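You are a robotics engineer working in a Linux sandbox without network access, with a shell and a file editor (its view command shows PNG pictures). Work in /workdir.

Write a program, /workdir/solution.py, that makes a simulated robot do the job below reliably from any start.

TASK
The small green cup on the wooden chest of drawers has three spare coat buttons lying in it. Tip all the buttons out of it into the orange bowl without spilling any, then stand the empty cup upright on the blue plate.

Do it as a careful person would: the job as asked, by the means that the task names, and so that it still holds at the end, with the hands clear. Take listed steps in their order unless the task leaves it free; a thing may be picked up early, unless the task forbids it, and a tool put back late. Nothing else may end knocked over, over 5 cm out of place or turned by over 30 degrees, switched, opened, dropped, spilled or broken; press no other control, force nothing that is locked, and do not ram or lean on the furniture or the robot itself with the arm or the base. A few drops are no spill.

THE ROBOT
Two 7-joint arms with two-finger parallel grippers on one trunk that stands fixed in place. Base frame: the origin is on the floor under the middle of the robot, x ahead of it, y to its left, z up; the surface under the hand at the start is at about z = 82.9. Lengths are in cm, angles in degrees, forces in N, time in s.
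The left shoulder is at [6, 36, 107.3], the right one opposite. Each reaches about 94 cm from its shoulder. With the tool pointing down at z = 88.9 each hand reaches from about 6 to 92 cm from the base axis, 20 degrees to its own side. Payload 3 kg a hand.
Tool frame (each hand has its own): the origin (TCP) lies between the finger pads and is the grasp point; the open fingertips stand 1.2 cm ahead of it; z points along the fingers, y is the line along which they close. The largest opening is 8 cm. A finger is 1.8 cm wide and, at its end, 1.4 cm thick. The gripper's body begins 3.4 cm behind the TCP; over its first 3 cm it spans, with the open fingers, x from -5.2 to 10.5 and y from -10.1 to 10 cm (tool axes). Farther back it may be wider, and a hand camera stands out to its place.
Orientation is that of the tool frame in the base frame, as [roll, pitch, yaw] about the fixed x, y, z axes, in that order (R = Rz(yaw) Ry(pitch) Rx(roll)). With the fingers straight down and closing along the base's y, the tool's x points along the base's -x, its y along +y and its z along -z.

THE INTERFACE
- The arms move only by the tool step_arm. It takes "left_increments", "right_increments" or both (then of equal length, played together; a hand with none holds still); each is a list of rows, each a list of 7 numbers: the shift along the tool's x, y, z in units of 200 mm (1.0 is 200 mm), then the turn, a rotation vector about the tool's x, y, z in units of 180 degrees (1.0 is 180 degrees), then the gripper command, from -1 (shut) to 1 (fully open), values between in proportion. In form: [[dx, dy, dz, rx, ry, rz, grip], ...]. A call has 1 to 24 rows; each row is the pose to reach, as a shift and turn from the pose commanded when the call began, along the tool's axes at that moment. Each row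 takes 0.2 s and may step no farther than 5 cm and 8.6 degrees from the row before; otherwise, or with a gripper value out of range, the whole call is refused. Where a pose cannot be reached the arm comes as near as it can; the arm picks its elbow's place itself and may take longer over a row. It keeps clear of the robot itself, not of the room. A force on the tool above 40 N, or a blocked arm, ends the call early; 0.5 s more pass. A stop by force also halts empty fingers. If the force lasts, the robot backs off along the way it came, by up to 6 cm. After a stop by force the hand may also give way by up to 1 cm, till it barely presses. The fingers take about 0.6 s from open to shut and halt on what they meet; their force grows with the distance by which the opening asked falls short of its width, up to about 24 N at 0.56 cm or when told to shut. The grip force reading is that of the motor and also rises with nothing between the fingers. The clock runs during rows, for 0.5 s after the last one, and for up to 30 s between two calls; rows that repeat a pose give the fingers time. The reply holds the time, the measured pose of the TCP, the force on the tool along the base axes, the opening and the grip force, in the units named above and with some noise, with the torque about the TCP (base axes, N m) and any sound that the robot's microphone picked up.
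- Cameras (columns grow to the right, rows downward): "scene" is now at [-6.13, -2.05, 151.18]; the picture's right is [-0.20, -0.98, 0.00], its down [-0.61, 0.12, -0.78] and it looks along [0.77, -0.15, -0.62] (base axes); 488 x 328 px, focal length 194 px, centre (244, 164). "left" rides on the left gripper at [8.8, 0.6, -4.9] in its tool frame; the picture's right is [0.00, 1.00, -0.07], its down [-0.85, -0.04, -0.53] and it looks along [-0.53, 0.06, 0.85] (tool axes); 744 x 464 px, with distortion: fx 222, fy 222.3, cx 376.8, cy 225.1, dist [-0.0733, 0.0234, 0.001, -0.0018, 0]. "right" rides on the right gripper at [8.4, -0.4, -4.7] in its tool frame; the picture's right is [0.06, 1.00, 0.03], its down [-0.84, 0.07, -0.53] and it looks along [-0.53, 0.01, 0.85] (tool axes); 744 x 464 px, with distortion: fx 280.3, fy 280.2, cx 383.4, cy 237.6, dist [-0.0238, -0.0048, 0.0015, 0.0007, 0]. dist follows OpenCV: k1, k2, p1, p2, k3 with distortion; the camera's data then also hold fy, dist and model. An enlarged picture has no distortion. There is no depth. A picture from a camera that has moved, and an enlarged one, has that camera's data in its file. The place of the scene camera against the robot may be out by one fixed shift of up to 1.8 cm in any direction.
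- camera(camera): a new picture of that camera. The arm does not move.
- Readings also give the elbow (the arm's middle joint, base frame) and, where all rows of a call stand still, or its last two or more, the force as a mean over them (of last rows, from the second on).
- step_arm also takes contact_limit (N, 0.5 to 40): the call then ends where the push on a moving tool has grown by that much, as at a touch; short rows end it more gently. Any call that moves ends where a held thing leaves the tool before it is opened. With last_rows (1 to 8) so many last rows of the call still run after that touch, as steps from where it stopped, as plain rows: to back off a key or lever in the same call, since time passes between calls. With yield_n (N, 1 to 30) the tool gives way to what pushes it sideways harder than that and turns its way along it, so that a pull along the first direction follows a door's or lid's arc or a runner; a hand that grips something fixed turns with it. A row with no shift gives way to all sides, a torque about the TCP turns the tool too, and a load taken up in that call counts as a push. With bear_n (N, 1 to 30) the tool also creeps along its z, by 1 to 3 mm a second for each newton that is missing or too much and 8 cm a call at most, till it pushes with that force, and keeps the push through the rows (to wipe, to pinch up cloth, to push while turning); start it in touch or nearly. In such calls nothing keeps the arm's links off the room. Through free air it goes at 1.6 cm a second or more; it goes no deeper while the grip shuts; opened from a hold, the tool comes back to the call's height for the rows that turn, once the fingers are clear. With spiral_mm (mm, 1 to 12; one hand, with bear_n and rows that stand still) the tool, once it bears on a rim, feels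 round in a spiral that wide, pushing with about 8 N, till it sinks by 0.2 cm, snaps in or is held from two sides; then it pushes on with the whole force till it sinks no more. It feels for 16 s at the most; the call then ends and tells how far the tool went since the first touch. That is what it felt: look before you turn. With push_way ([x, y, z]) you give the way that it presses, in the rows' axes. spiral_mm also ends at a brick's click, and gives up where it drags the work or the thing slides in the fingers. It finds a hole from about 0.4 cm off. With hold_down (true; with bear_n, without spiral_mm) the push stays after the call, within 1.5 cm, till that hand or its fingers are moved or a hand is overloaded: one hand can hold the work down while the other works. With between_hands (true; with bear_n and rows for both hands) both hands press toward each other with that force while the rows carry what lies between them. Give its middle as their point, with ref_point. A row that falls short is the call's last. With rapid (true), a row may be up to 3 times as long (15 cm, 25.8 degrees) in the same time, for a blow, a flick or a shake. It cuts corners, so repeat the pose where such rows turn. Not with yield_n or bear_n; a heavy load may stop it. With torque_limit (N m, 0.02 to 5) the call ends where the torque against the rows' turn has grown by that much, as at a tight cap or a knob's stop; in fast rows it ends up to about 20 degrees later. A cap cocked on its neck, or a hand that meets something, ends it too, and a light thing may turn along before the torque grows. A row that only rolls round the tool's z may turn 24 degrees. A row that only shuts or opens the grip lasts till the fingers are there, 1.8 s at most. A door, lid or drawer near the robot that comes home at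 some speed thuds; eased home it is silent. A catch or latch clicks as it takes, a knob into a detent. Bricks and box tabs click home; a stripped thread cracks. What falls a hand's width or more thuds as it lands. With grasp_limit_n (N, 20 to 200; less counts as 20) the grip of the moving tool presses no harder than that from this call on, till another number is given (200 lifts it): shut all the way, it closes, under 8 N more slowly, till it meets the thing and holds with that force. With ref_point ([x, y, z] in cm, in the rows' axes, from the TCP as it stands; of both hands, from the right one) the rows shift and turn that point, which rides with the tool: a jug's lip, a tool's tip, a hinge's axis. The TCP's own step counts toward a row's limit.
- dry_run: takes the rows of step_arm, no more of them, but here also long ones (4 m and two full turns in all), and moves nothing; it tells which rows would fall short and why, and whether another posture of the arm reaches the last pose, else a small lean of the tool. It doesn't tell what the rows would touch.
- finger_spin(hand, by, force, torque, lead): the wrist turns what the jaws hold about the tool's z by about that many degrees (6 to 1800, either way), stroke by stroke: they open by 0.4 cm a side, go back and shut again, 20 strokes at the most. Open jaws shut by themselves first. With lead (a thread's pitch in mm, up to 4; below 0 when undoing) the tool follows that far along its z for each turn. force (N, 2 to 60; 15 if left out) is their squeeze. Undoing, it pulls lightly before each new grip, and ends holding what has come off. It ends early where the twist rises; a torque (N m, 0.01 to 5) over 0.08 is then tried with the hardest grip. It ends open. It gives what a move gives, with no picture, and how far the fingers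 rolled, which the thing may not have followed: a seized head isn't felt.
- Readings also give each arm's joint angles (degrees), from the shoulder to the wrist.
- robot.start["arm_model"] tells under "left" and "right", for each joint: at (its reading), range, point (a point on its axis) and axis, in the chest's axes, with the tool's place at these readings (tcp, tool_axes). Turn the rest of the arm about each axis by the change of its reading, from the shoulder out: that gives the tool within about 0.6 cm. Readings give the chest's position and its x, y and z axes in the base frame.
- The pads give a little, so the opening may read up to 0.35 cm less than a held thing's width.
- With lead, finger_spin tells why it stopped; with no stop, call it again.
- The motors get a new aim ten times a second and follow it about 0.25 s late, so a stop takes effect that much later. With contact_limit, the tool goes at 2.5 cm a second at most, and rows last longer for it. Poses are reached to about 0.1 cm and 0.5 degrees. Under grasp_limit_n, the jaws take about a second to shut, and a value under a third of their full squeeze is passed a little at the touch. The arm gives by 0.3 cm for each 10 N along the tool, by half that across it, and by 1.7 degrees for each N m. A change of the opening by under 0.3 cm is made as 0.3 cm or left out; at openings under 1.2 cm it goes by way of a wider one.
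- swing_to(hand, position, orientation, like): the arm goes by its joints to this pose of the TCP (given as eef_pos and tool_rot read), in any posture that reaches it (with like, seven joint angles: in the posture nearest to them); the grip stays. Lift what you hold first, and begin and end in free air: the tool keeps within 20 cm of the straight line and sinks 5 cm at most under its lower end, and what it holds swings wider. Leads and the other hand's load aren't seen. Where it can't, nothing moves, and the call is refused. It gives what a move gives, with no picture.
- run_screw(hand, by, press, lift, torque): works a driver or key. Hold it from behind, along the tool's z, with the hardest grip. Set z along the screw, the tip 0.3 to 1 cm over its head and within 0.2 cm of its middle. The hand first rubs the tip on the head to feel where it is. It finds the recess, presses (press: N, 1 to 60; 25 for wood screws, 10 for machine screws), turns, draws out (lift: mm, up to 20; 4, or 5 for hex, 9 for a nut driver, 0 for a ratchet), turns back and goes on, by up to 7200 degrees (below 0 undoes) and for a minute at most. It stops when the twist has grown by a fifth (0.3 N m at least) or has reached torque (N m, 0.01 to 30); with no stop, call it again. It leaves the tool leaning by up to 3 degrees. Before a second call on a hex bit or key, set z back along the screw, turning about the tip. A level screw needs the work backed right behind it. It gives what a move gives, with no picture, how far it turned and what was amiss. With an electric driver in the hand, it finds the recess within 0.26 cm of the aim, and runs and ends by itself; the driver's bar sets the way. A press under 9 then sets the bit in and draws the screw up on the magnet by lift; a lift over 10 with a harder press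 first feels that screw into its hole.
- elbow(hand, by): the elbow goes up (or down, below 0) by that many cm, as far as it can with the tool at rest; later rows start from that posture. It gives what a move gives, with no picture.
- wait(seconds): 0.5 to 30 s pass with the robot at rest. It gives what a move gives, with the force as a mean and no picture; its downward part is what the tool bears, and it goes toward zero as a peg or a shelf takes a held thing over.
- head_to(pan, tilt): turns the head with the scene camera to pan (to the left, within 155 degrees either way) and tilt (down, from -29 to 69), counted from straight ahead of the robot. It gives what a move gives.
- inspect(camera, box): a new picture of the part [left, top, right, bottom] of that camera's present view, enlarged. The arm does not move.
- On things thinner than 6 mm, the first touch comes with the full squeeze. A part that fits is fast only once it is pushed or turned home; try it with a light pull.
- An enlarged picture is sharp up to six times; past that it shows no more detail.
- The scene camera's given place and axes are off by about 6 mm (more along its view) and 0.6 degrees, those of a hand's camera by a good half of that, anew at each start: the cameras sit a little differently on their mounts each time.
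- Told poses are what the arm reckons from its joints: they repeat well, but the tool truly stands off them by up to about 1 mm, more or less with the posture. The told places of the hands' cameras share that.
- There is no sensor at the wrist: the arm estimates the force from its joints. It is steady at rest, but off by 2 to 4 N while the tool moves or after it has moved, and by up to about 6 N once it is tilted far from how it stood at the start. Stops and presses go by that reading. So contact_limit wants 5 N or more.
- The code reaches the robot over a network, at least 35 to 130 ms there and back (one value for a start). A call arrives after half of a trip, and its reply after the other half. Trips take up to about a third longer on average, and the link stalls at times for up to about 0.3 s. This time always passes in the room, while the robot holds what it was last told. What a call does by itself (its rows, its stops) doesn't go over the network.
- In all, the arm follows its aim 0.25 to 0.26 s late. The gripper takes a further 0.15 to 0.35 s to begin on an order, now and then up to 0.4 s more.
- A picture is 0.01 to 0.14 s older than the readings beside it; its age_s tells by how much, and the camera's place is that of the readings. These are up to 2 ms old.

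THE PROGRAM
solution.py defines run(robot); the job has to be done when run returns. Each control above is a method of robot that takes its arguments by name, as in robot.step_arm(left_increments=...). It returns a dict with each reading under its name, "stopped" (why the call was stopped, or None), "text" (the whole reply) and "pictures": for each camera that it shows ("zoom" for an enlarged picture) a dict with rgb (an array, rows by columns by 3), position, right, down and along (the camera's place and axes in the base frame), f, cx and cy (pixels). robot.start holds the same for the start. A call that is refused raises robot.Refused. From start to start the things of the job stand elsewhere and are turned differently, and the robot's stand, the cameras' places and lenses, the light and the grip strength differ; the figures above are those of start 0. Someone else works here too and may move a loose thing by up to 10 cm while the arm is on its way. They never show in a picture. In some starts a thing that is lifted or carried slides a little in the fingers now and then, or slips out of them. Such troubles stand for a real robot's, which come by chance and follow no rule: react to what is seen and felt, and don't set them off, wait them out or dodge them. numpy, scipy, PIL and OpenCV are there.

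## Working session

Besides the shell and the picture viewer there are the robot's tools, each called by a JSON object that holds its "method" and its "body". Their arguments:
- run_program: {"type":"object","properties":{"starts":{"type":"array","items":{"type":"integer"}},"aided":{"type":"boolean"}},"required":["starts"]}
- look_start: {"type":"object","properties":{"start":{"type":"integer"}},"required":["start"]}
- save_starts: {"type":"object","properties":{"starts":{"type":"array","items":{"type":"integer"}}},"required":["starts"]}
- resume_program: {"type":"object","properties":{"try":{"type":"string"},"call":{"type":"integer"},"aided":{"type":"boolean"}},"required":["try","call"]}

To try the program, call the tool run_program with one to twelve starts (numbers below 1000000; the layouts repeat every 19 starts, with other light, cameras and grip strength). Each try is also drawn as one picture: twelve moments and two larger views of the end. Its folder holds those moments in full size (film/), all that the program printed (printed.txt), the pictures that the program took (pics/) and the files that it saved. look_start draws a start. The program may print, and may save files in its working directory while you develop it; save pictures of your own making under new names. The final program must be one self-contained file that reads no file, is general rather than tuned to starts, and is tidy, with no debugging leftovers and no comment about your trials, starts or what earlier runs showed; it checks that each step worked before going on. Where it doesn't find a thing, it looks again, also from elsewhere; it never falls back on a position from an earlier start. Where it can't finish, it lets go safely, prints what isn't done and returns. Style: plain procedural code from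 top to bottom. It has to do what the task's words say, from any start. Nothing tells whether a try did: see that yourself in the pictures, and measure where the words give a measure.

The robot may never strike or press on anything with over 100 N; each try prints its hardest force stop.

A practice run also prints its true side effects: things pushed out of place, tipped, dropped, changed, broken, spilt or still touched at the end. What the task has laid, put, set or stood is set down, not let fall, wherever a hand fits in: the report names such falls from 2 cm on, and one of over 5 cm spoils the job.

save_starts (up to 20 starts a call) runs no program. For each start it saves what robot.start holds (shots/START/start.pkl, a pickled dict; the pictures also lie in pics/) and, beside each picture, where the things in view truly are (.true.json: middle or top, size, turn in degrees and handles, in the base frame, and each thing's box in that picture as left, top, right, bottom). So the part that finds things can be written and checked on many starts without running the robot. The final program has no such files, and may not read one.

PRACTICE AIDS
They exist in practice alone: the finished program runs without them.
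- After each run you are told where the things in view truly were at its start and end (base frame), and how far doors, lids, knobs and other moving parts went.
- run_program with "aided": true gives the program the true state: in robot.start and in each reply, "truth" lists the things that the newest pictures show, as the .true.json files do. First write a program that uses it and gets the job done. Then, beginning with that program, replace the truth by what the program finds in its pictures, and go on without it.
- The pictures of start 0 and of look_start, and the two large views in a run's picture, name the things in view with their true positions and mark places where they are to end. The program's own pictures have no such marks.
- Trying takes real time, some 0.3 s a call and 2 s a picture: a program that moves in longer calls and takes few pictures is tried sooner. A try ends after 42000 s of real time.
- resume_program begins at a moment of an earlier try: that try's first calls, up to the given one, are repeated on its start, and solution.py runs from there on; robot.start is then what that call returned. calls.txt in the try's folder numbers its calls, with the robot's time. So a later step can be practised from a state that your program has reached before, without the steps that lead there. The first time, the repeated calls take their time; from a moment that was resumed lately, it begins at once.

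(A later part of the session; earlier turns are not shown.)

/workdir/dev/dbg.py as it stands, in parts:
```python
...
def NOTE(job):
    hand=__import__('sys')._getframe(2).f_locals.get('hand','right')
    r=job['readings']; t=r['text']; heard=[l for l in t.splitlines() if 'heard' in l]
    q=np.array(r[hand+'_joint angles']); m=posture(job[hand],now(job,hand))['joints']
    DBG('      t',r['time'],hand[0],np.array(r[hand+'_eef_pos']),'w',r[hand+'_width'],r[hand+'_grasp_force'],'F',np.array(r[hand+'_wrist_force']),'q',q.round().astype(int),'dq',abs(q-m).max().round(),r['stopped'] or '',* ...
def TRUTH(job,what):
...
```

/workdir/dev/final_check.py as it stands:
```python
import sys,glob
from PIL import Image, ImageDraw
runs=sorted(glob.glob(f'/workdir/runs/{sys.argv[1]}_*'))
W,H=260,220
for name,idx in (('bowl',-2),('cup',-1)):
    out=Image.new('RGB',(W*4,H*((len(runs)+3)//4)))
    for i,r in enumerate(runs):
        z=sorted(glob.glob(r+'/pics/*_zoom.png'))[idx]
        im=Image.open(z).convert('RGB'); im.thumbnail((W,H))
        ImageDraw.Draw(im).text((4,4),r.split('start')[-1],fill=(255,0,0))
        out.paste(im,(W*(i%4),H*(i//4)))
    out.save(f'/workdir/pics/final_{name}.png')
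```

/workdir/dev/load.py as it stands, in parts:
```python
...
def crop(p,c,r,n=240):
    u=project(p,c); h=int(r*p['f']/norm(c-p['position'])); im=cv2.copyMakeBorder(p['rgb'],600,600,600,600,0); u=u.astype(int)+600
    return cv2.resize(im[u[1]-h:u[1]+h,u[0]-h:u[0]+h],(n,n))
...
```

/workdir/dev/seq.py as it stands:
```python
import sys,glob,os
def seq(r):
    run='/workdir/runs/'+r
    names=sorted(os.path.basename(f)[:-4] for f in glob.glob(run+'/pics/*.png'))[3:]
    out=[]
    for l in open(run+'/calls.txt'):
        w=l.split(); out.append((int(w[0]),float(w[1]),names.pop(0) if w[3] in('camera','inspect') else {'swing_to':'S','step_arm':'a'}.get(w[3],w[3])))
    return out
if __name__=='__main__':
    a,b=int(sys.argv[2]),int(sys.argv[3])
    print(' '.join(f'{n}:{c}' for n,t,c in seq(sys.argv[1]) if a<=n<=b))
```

View /workdir/pics/a.png

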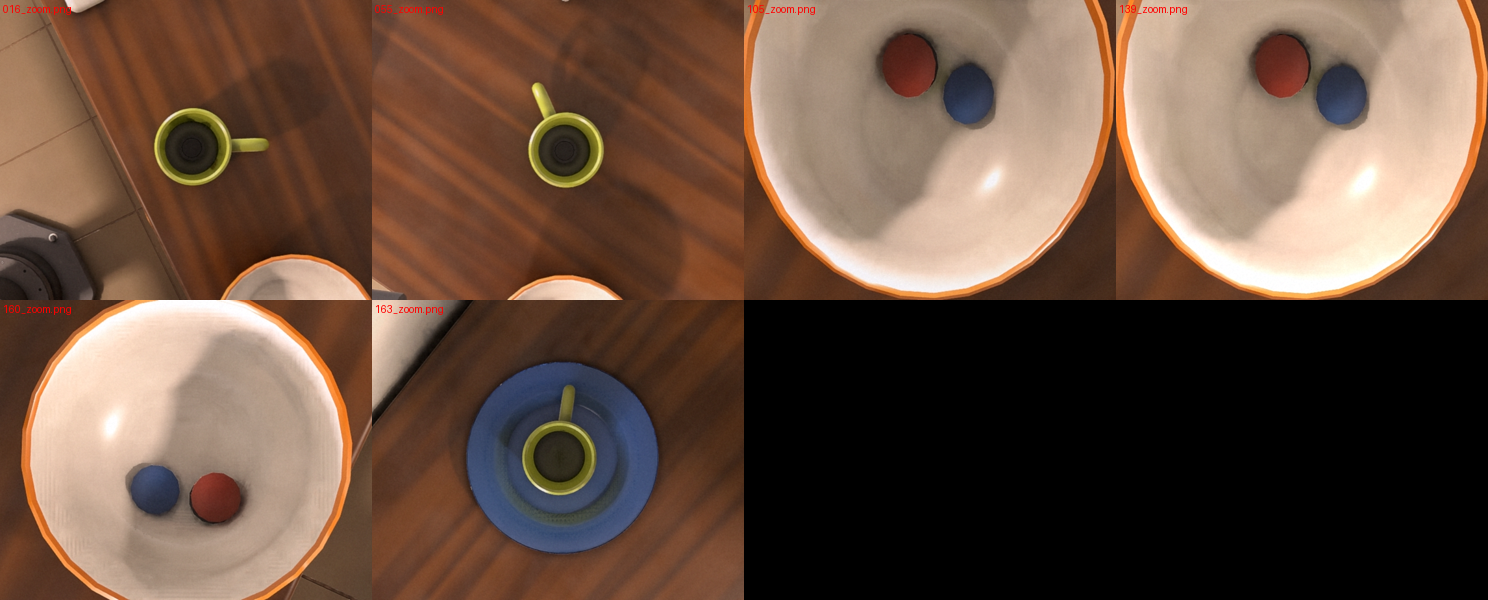

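View /workdir/pics/final_bowl.png

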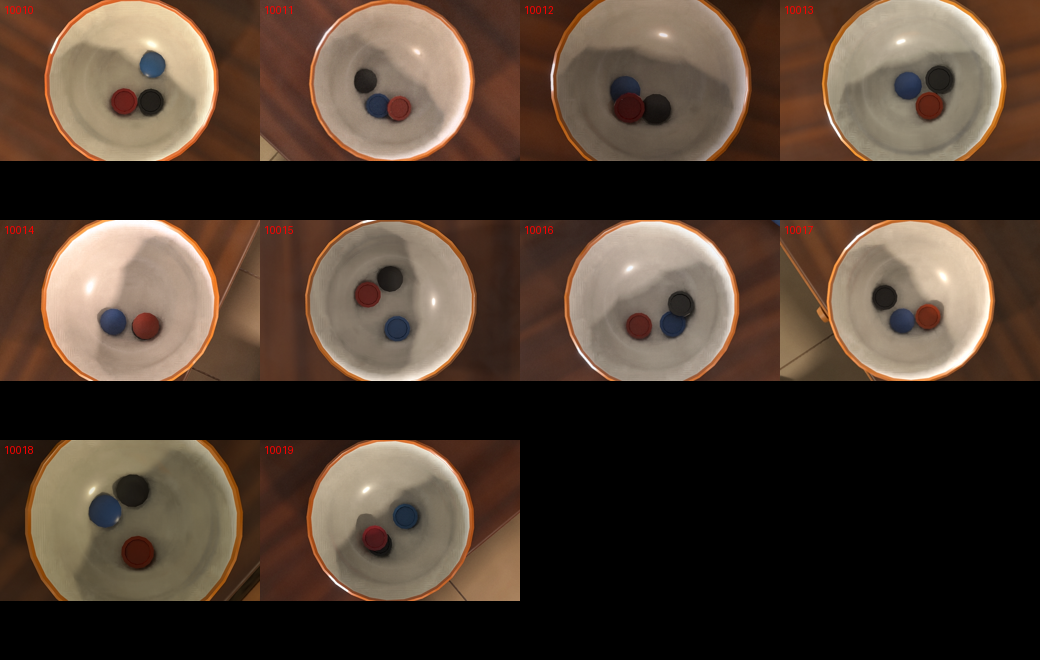

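View /workdir/pics/final_cup.png

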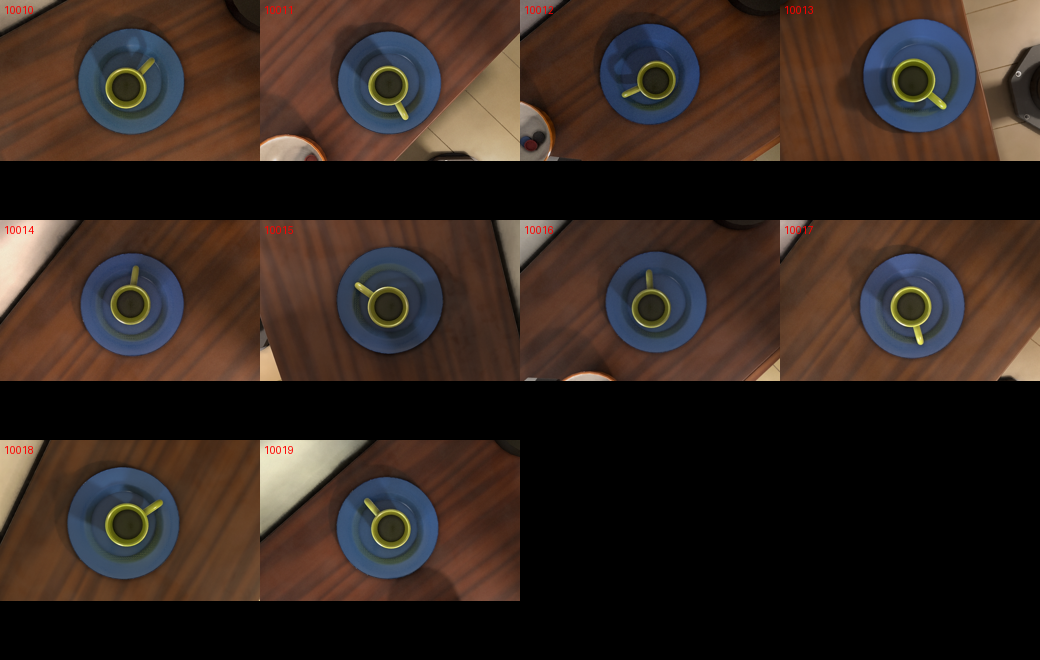

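{"method": "run_program", "body": {"starts": [10020,10021,10022,10023,10024,10025,10026,10027,10028,10029]}}

```text
start 10020: the program ran to its end; ended at 189 s after 117 calls; force stops 0; side effects: none; picture: runs/055_start10020/film.png
truly, at the start (base frame, cm): cup middle [76.8, 28.1, 86.0], turned -101.0 degrees; muesli bowl middle [67.4, 3.2, 85.8], turned -168.0 degrees; coat button middle [77.1, 30.0, 84.6], turned -121.0 degrees; side plate middle [81.1, -17.7, 83.8], turned -99.0 degrees; hand cream bottle middle [74.1, 39.9, 87.6], turned -169.0 degrees
truly, at the end (base frame, cm): cup middle [82.9, -16.2, 86.5], turned 21.0 degrees; muesli bowl middle [67.4, 3.2, 85.8], turned -168.0 degrees; coat button middle [65.8, 3.9, 83.6], turned -108.0 degrees; coat button middle [65.2, 2.3, 83.9], turned 19.0 degrees; coat button middle [69.5, 2.1, 83.6], turned -172.0 degrees; side plate middle [81.1, -17.7, 83.8], turned -99.0 degrees; earphone case middle [65.8, 43.5, 83.7], turned -159.0 degrees
truly, parts that move: top left pine drawer slides from 0 (shut) to 314 (open) mm: 0 at the start, 0 to 0 on the way, 0 at the end; top right pine drawer slides from 0 (shut) to 314 (open) mm: 0 at the start, 0 to 0 on the way, 0 at the end
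Done: all 3 buttons lie in the bowl.
Done: the cup stands upright on the plate.

start 10021: the program ran to its end; ended at 169 s after 106 calls; force stops 0; side effects: none; picture: runs/055_start10021/film.png
truly, at the start (base frame, cm): cup middle [79.0, 19.9, 84.8], turned -173.0 degrees; muesli bowl middle [64.2, 8.2, 84.6], turned -159.0 degrees; side plate middle [85.3, -19.3, 82.7], turned -92.0 degrees; hand cream bottle middle [69.9, 27.3, 86.6], turned -160.0 degrees; earphone case middle [63.3, 41.7, 82.5], turned 1.0 degrees
truly, at the end (base frame, cm): cup middle [86.4, -18.2, 85.3], turned 5.0 degrees; muesli bowl middle [64.2, 8.2, 84.6], turned -159.0 degrees; coat button middle [62.8, 9.7, 82.4], turned -122.0 degrees; coat button middle [61.8, 8.1, 82.7], turned 78.0 degrees; coat button middle [62.8, 10.4, 82.9], turned 163.0 degrees; side plate middle [85.3, -19.3, 82.7], turned -92.0 degrees; earphone case middle [63.3, 41.7, 82.5], turned 1.0 degrees; hand cream bottle middle [69.9, 27.3, 86.6], turned -160.0 degrees
truly, parts that move: top left pine drawer slides from 0 (shut) to 314 (open) mm: 0 at the start, 0 to 0 on the way, 0 at the end; top right pine drawer slides from 0 (shut) to 314 (open) mm: 0 at the start, 0 to 0 on the way, 0 at the end
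Done: all 3 buttons lie in the bowl.
Done: the cup stands upright on the plate.

start 10022: the program ran to its end; ended at 154 s after 104 calls; force stops 0; side effects: none; picture: runs/055_start10022/film.png
truly, at the start (base frame, cm): cup middle [90.5, 22.2, 86.4], turned -38.0 degrees; muesli bowl middle [63.1, 16.2, 86.2], turned 40.0 degrees; side plate middle [69.3, -11.2, 84.3], turned 89.0 degrees
truly, at the end (base frame, cm): cup middle [70.0, -12.7, 86.9], turned -88.0 degrees; muesli bowl middle [63.1, 16.2, 86.2], turned 40.0 degrees; coat button middle [65.3, 15.2, 84.0], turned -65.0 degrees; coat button middle [63.5, 13.6, 84.2], turned -60.0 degrees; coat button middle [61.6, 15.2, 84.0], turned -80.0 degrees; side plate middle [69.3, -11.2, 84.3], turned 89.0 degrees; earphone case middle [59.7, 37.4, 85.3], turned -160.0 degrees; hand cream bottle middle [70.7, 41.6, 88.6], turned -152.0 degrees
truly, parts that move: top left pine drawer slides from 0 (shut) to 314 (open) mm: 0 at the start, 0 to 0 on the way, 0 at the end; top right pine drawer slides from 0 (shut) to 314 (open) mm: 0 at the start, 0 to 0 on the way, 0 at the end
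Done: all 3 buttons lie in the bowl.
Done: the cup stands upright on the plate.

start 10023: the program ran to its end; ended at 123 s after 86 calls; force stops 0; side effects: none; picture: runs/055_start10023/film.png
truly, at the start (base frame, cm): cup middle [73.0, 17.3, 86.4], turned -128.0 degrees; muesli bowl middle [61.5, 0.3, 86.2], turned -128.0 degrees; coat button middle [74.1, 18.7, 85.0], turned -148.0 degrees; side plate middle [78.0, -23.9, 84.3], turned 96.0 degrees; hand cream bottle middle [67.0, 25.2, 88.2], turned -174.0 degrees; earphone case middle [65.7, 35.9, 86.6], turned 127.0 degrees; cordless phone middle [93.9, 21.9, 97.9], turned -92.0 degrees
truly, at the end (base frame, cm): cup middle [76.4, -26.0, 86.9], turned -136.0 degrees; muesli bowl middle [61.5, 0.3, 86.2], turned -128.0 degrees; coat button middle [63.2, -0.8, 84.0], turned 86.0 degrees; coat button middle [59.3, 1.4, 84.0], turned -112.0 degrees; coat button middle [63.3, 1.6, 84.0], turned 25.0 degrees; side plate middle [78.0, -23.9, 84.3], turned 96.0 degrees; earphone case middle [65.7, 35.9, 86.6], turned 127.0 degrees; hand cream bottle middle [67.0, 25.2, 88.2], turned -174.0 degrees
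truly, parts that move: top left pine drawer slides from 0 (shut) to 314 (open) mm: 0 at the start, 0 to 0 on the way, 0 at the end; top right pine drawer slides from 0 (shut) to 314 (open) mm: 57 at the start, 57 to 57 on the way, 57 at the end
Done: all 3 buttons lie in the bowl.
Done: the cup stands upright on the plate.

start 10024: the program ran to its end; ended at 243 s after 156 calls; force stops 0; side effects: none; picture: runs/055_start10024/film.png
truly, at the start (base frame, cm): cup middle [69.0, 14.9, 85.4], turned 79.0 degrees; muesli bowl middle [92.7, -3.9, 85.2], turned -40.0 degrees; coat button middle [68.6, 13.0, 84.0], turned 59.0 degrees; side plate middle [70.6, -30.2, 83.3], turned -45.0 degrees; hand cream bottle middle [71.3, 25.0, 87.4], turned -133.0 degrees; earphone case middle [72.8, 33.4, 84.2], turned 179.0 degrees
truly, at the end (base frame, cm): cup middle [70.5, -28.6, 85.9], turned 91.0 degrees; muesli bowl middle [92.7, -3.9, 85.2], turned -40.0 degrees; side plate middle [70.6, -30.2, 83.3], turned -45.0 degrees
truly, parts that move: top left pine drawer slides from 0 (shut) to 314 (open) mm: 0 at the start, 0 to 0 on the way, 0 at the end; top right pine drawer slides from 0 (shut) to 314 (open) mm: 0 at the start, 0 to 0 on the way, 0 at the end
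Trouble: the cup has slid in the fingers
Trouble: the cup is not between the fingers
Trouble: the cup is not between the fingers
Done: all 3 buttons lie in the bowl.
Done: the cup stands upright on the plate.

start 10025: the program ran to its end; ended at 168 s after 110 calls; force stops 0; side effects: none; picture: runs/055_start10025/film.png
truly, at the start (base frame, cm): cup middle [75.9, 4.2, 85.3], turned 106.0 degrees; muesli bowl middle [91.6, -17.1, 85.1], turned 174.0 degrees; coat button middle [76.5, 2.4, 83.9], turned 86.0 degrees; side plate middle [61.8, -24.7, 83.1], turned 81.0 degrees; hand cream bottle middle [75.6, 18.8, 87.2], turned 120.0 degrees; earphone case middle [68.1, 29.1, 83.0], turned 110.0 degrees; cordless phone middle [95.9, 12.7, 96.6], turned -95.0 degrees; travel adapter middle [90.3, 25.0, 83.2], turned -168.0 degrees; phone charger middle [96.7, 12.6, 90.0], turned -95.0 degrees
truly, at the end (base frame, cm): cup middle [61.0, -25.6, 85.8], turned -113.0 degrees; muesli bowl middle [91.6, -17.1, 85.1], turned 174.0 degrees; side plate middle [61.8, -24.7, 83.1], turned 81.0 degrees; hall table lamp middle [74.4, -64.4, 114.6], turned -164.0 degrees
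truly, parts that move: top left pine drawer slides from 0 (shut) to 314 (open) mm: 0 at the start, 0 to 0 on the way, 0 at the end; top right pine drawer slides from 0 (shut) to 314 (open) mm: 0 at the start, 0 to 0 on the way, 0 at the end
Trouble: the cup is not between the fingers
Done: all 3 buttons lie in the bowl.
Done: the cup stands upright on the plate.

start 10026: the program ran to its end; ended at 151 s after 106 calls; force stops 0; side effects: none; picture: runs/055_start10026/film.png
truly, at the start (base frame, cm): cup middle [81.0, 31.7, 85.5], turned -34.0 degrees; muesli bowl middle [70.7, 3.3, 85.3], turned 138.0 degrees; side plate middle [84.2, -18.2, 83.4], turned -154.0 degrees; hand cream bottle middle [62.6, 31.9, 87.0], turned 132.0 degrees; earphone case middle [60.9, 39.5, 83.2], turned 160.0 degrees
truly, at the end (base frame, cm): cup middle [85.5, -19.0, 86.0], turned -30.0 degrees; muesli bowl middle [70.7, 3.3, 85.3], turned 138.0 degrees; coat button middle [72.2, 1.3, 83.1], turned -149.0 degrees; coat button middle [69.3, 2.2, 83.4], turned -35.0 degrees; coat button middle [70.7, 0.9, 83.4], turned -91.0 degrees; side plate middle [84.2, -18.2, 83.4], turned -154.0 degrees; hand cream bottle middle [62.6, 31.9, 87.0], turned 132.0 degrees; earphone case middle [60.9, 39.5, 83.2], turned 160.0 degrees
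truly, parts that move: top left pine drawer slides from 0 (shut) to 314 (open) mm: 0 at the start, 0 to 0 on the way, 0 at the end; top right pine drawer slides from 0 (shut) to 314 (open) mm: 0 at the start, 0 to 0 on the way, 0 at the end
Done: all 3 buttons lie in the bowl.
Done: the cup stands upright on the plate.

start 10027: the program ran to its end; ended at 101 s after 74 calls; force stops 0; side effects: none; picture: runs/055_start10027/film.png
truly, at the start (base frame, cm): cup middle [68.4, 16.4, 85.0], turned 80.0 degrees; muesli bowl middle [87.6, -5.5, 84.8], turned -130.0 degrees; side plate middle [70.1, -22.6, 82.8], turned -162.0 degrees; earphone case middle [70.4, 33.4, 83.7], turned 141.0 degrees
truly, at the end (base frame, cm): cup middle [70.1, -21.7, 85.5], turned 103.0 degrees; muesli bowl middle [87.6, -5.5, 84.8], turned -130.0 degrees; coat button middle [85.6, -6.8, 82.6], turned 94.0 degrees; coat button middle [86.8, -4.7, 82.6], turned 55.0 degrees; side plate middle [70.1, -22.6, 82.8], turned -162.0 degrees
truly, parts that move: top left pine drawer slides from 0 (shut) to 314 (open) mm: 39.1 at the start, 39.1 to 39.1 on the way, 39.1 at the end; top right pine drawer slides from 0 (shut) to 314 (open) mm: 0 at the start, 0 to 0 on the way, 0 at the end
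Done: all 3 buttons lie in the bowl.
Done: the cup stands upright on the plate.

start 10028: the program ran to its end; ended at 173 s after 117 calls; force stops 0; side effects: none; picture: runs/055_start10028/film.png
truly, at the start (base frame, cm): cup middle [81.2, 19.5, 85.5], turned 20.0 degrees; muesli bowl middle [77.8, 6.0, 85.3], turned -180.0 degrees; coat button middle [79.5, 18.8, 84.1], turned 0.0 degrees; side plate middle [89.6, -20.0, 83.4], turned 42.0 degrees; hand cream bottle middle [75.4, 35.1, 87.7], turned 151.0 degrees; earphone case middle [68.9, 40.7, 83.2], turned 114.0 degrees
truly, at the end (base frame, cm): cup middle [89.4, -19.5, 86.0], turned 95.0 degrees; muesli bowl middle [77.8, 6.0, 85.3], turned -180.0 degrees; coat button middle [77.9, 5.9, 83.1], turned -29.0 degrees; coat button middle [76.0, 7.6, 83.1], turned 89.0 degrees; coat button middle [75.6, 5.2, 83.1], turned 136.0 degrees; side plate middle [89.6, -20.0, 83.4], turned 42.0 degrees; earphone case middle [68.9, 40.7, 83.2], turned 114.0 degrees
truly, parts that move: top left pine drawer slides from 0 (shut) to 314 (open) mm: 0 at the start, 0 to 0 on the way, 0 at the end; top right pine drawer slides from 0 (shut) to 314 (open) mm: 0 at the start, 0 to 0 on the way, 0 at the end
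Done: all 3 buttons lie in the bowl.
Done: the cup stands upright on the plate.

start 10029: the program ran to its end; ended at 185 s after 116 calls; force stops 0; side effects: none; picture: runs/055_start10029/film.png
truly, at the start (base frame, cm): cup middle [85.9, 36.0, 85.2], turned 117.0 degrees; muesli bowl middle [78.1, 11.1, 85.0], turned -131.0 degrees; side plate middle [87.0, -24.6, 83.1], turned -21.0 degrees; hand cream bottle middle [74.5, 27.4, 86.9], turned 140.0 degrees; earphone case middle [71.3, 42.4, 85.4], turned 110.0 degrees
truly, at the end (base frame, cm): cup middle [87.5, -26.1, 85.7], turned -77.0 degrees; muesli bowl middle [78.1, 11.1, 85.0], turned -131.0 degrees; coat button middle [76.3, 9.8, 82.8], turned 128.0 degrees; coat button middle [78.5, 10.9, 82.8], turned -86.0 degrees; coat button middle [76.4, 12.6, 82.8], turned 75.0 degrees; side plate middle [87.0, -24.6, 83.1], turned -21.0 degrees; earphone case middle [71.3, 42.4, 85.4], turned 110.0 degrees
truly, parts that move: top left pine drawer slides from 0 (shut) to 314 (open) mm: 45 at the start, 45 to 45 on the way, 45 at the end; top right pine drawer slides from 0 (shut) to 314 (open) mm: 38.2 at the start, 38.2 to 38.2 on the way, 38.2 at the end
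Done: all 3 buttons lie in the bowl.
Done: the cup stands upright on the plate.
```

```bash
cd /workdir && python dev/final_check.py 055; python - <<'EOF'
from PIL import Image, ImageDraw
import glob
runs=['054_start10011','055_start10024','055_start10025']
W=Image.new('RGB',(8*190,3*190))
for j,r in enumerate(runs):
    fs=sorted(glob.glob(f'/workdir/runs/{r}/pics/*zoom.png'))
    for i,f in enumerate(fs[:8]):
        im=Image.open(f).convert('RGB'); w,h=im.size; s=min(w,h); im=im.crop(((w-s)//2,(h-s)//2,(w+s)//2,(h+s)//2)).resize((188,188)); ImageDraw.Draw(im).text((3,3),r[-5:]+' '+f[-12:-9],fill='red'); W.paste(im,(i*190,j*190))
W.save('/workdir/pics/a.png')
EOF
md5sum solution.py runs/055_start10029/solution.py; grep -c "DBG\|FAKE\|truth\|TRUTH\|NOTE(\|open(" solution.py; python dev/seq.py 055_start10024 1 160 2>/dev/null | grep -v swing_to | head -80
```

```text
f42123105e96dd7bb88efa1e9483139b  solution.py
f42123105e96dd7bb88efa1e9483139b  runs/055_start10029/solution.py
0
1:001_left 2:002_right 3:003_scene 4:S 5:S 6:S 7:008_right 8:S 9:S 10:S 11:014_right 12:S 13:S 14:S 15:019_left 16:020_zoom 17:S 18:S 19:024_right 20:a 21:027_right 22:a 23:a 24:031_right 25:a 26:033_right 27:034_right 28:a 29:a 30:a 31:S 32:041_left 33:042_right 34:043_scene 35:S 36:046_right 37:S 38:048_right 39:S 40:S 41:S 42:053_left 43:054_zoom 44:S 45:S 46:058_right 47:a 48:060_right 49:a 50:a 51:064_right 52:a 53:066_right 54:S 55:a 56:S 57:072_left 58:073_right 59:074_scene 60:S 61:077_right 62:S 63:079_right 64:S 65:S 66:S 67:084_left 68:085_zoom 69:S 70:S 71:089_right 72:a 73:091_right 74:a 75:a 76:095_right 77:a 78:097_right 79:S 80:S 81:a 82:S 83:103_left 84:104_right 85:105_scene 86:S 87:107_right 88:S 89:110_right 90:S 91:S 92:S 93:114_left 94:115_zoom 95:S 96:S 97:119_right 98:a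 99:121_right 100:a 101:a 102:125_right 103:a 104:127_right 105:S 106:S 107:S 108:131_right 109:132_left 110:133_scene 111:S 112:S 113:S 114:137_left 115:138_scene 116:S 117:S 118:S 119:S 120:S 121:S 122:S 123:S 124:S 125:wait 126:S 127:S 128:S 129:S 130:S 131:S 132:156_right 133:157_zoom 134:S 135:S 136:161_left 137:162_scene 138:163_right 139:a 140:a 141:a 142:a 143:S 144:170_left 145:171_right 146:172_scene 147:S 148:174_right 149:S 150:176_right 151:177_zoom 152:S 153:180_right 154:181_zoom 155:S 156:S
```

View /workdir/pics/final_bowl.png

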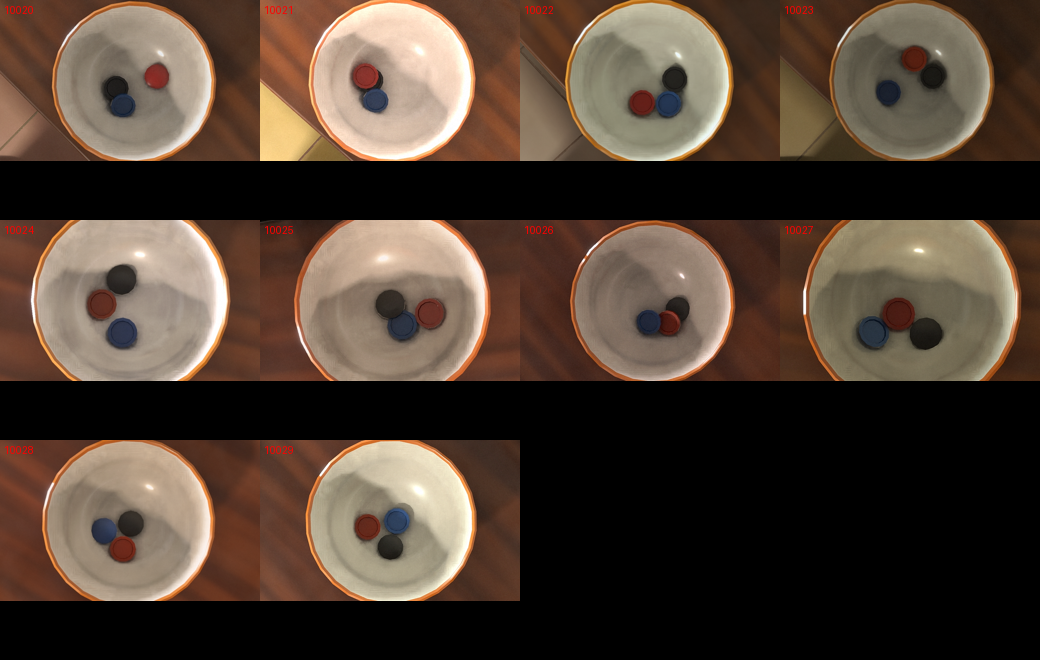

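View /workdir/pics/final_cup.png

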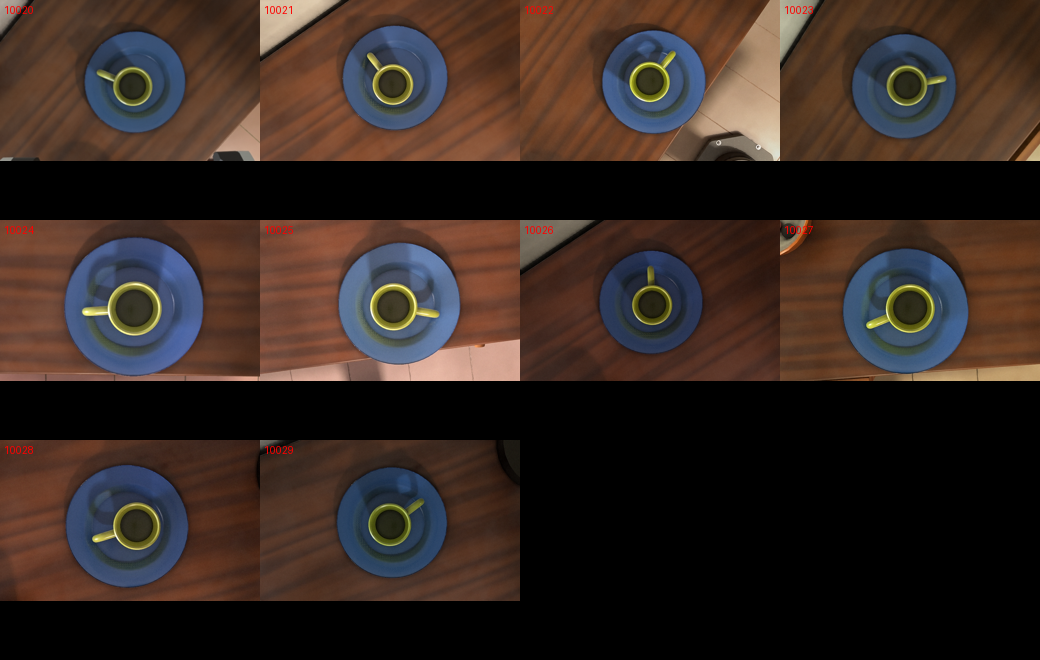

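View /workdir/pics/a.png

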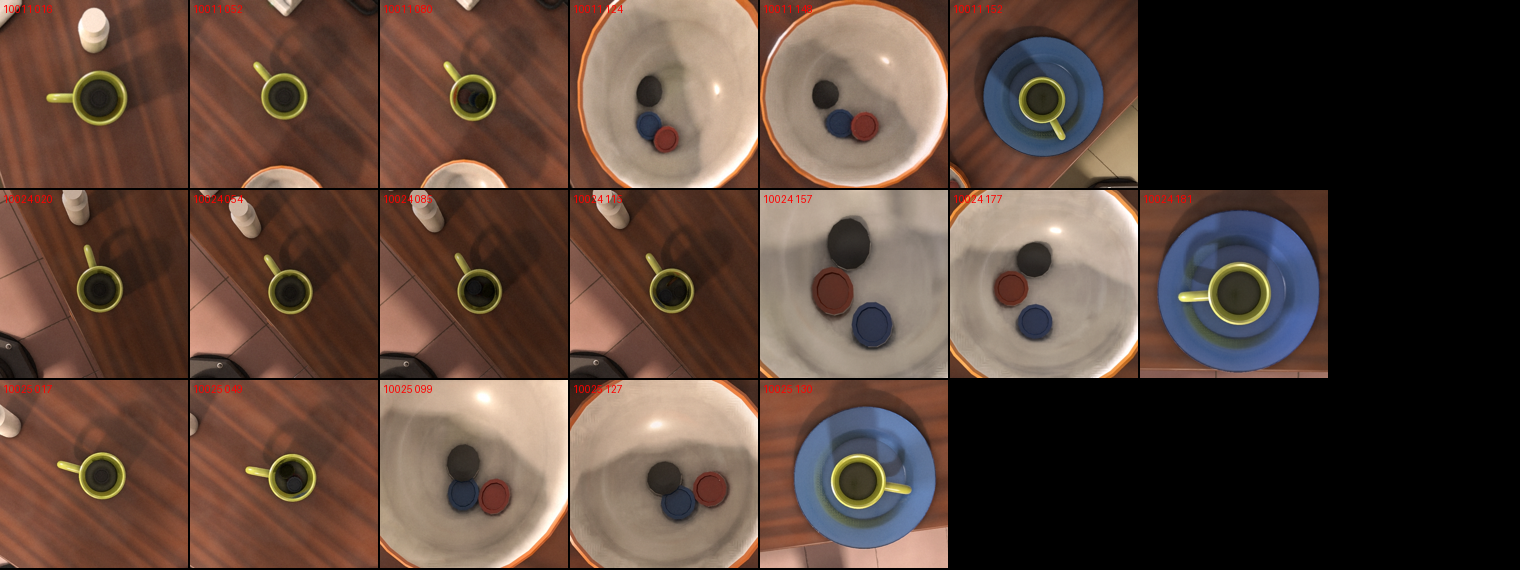

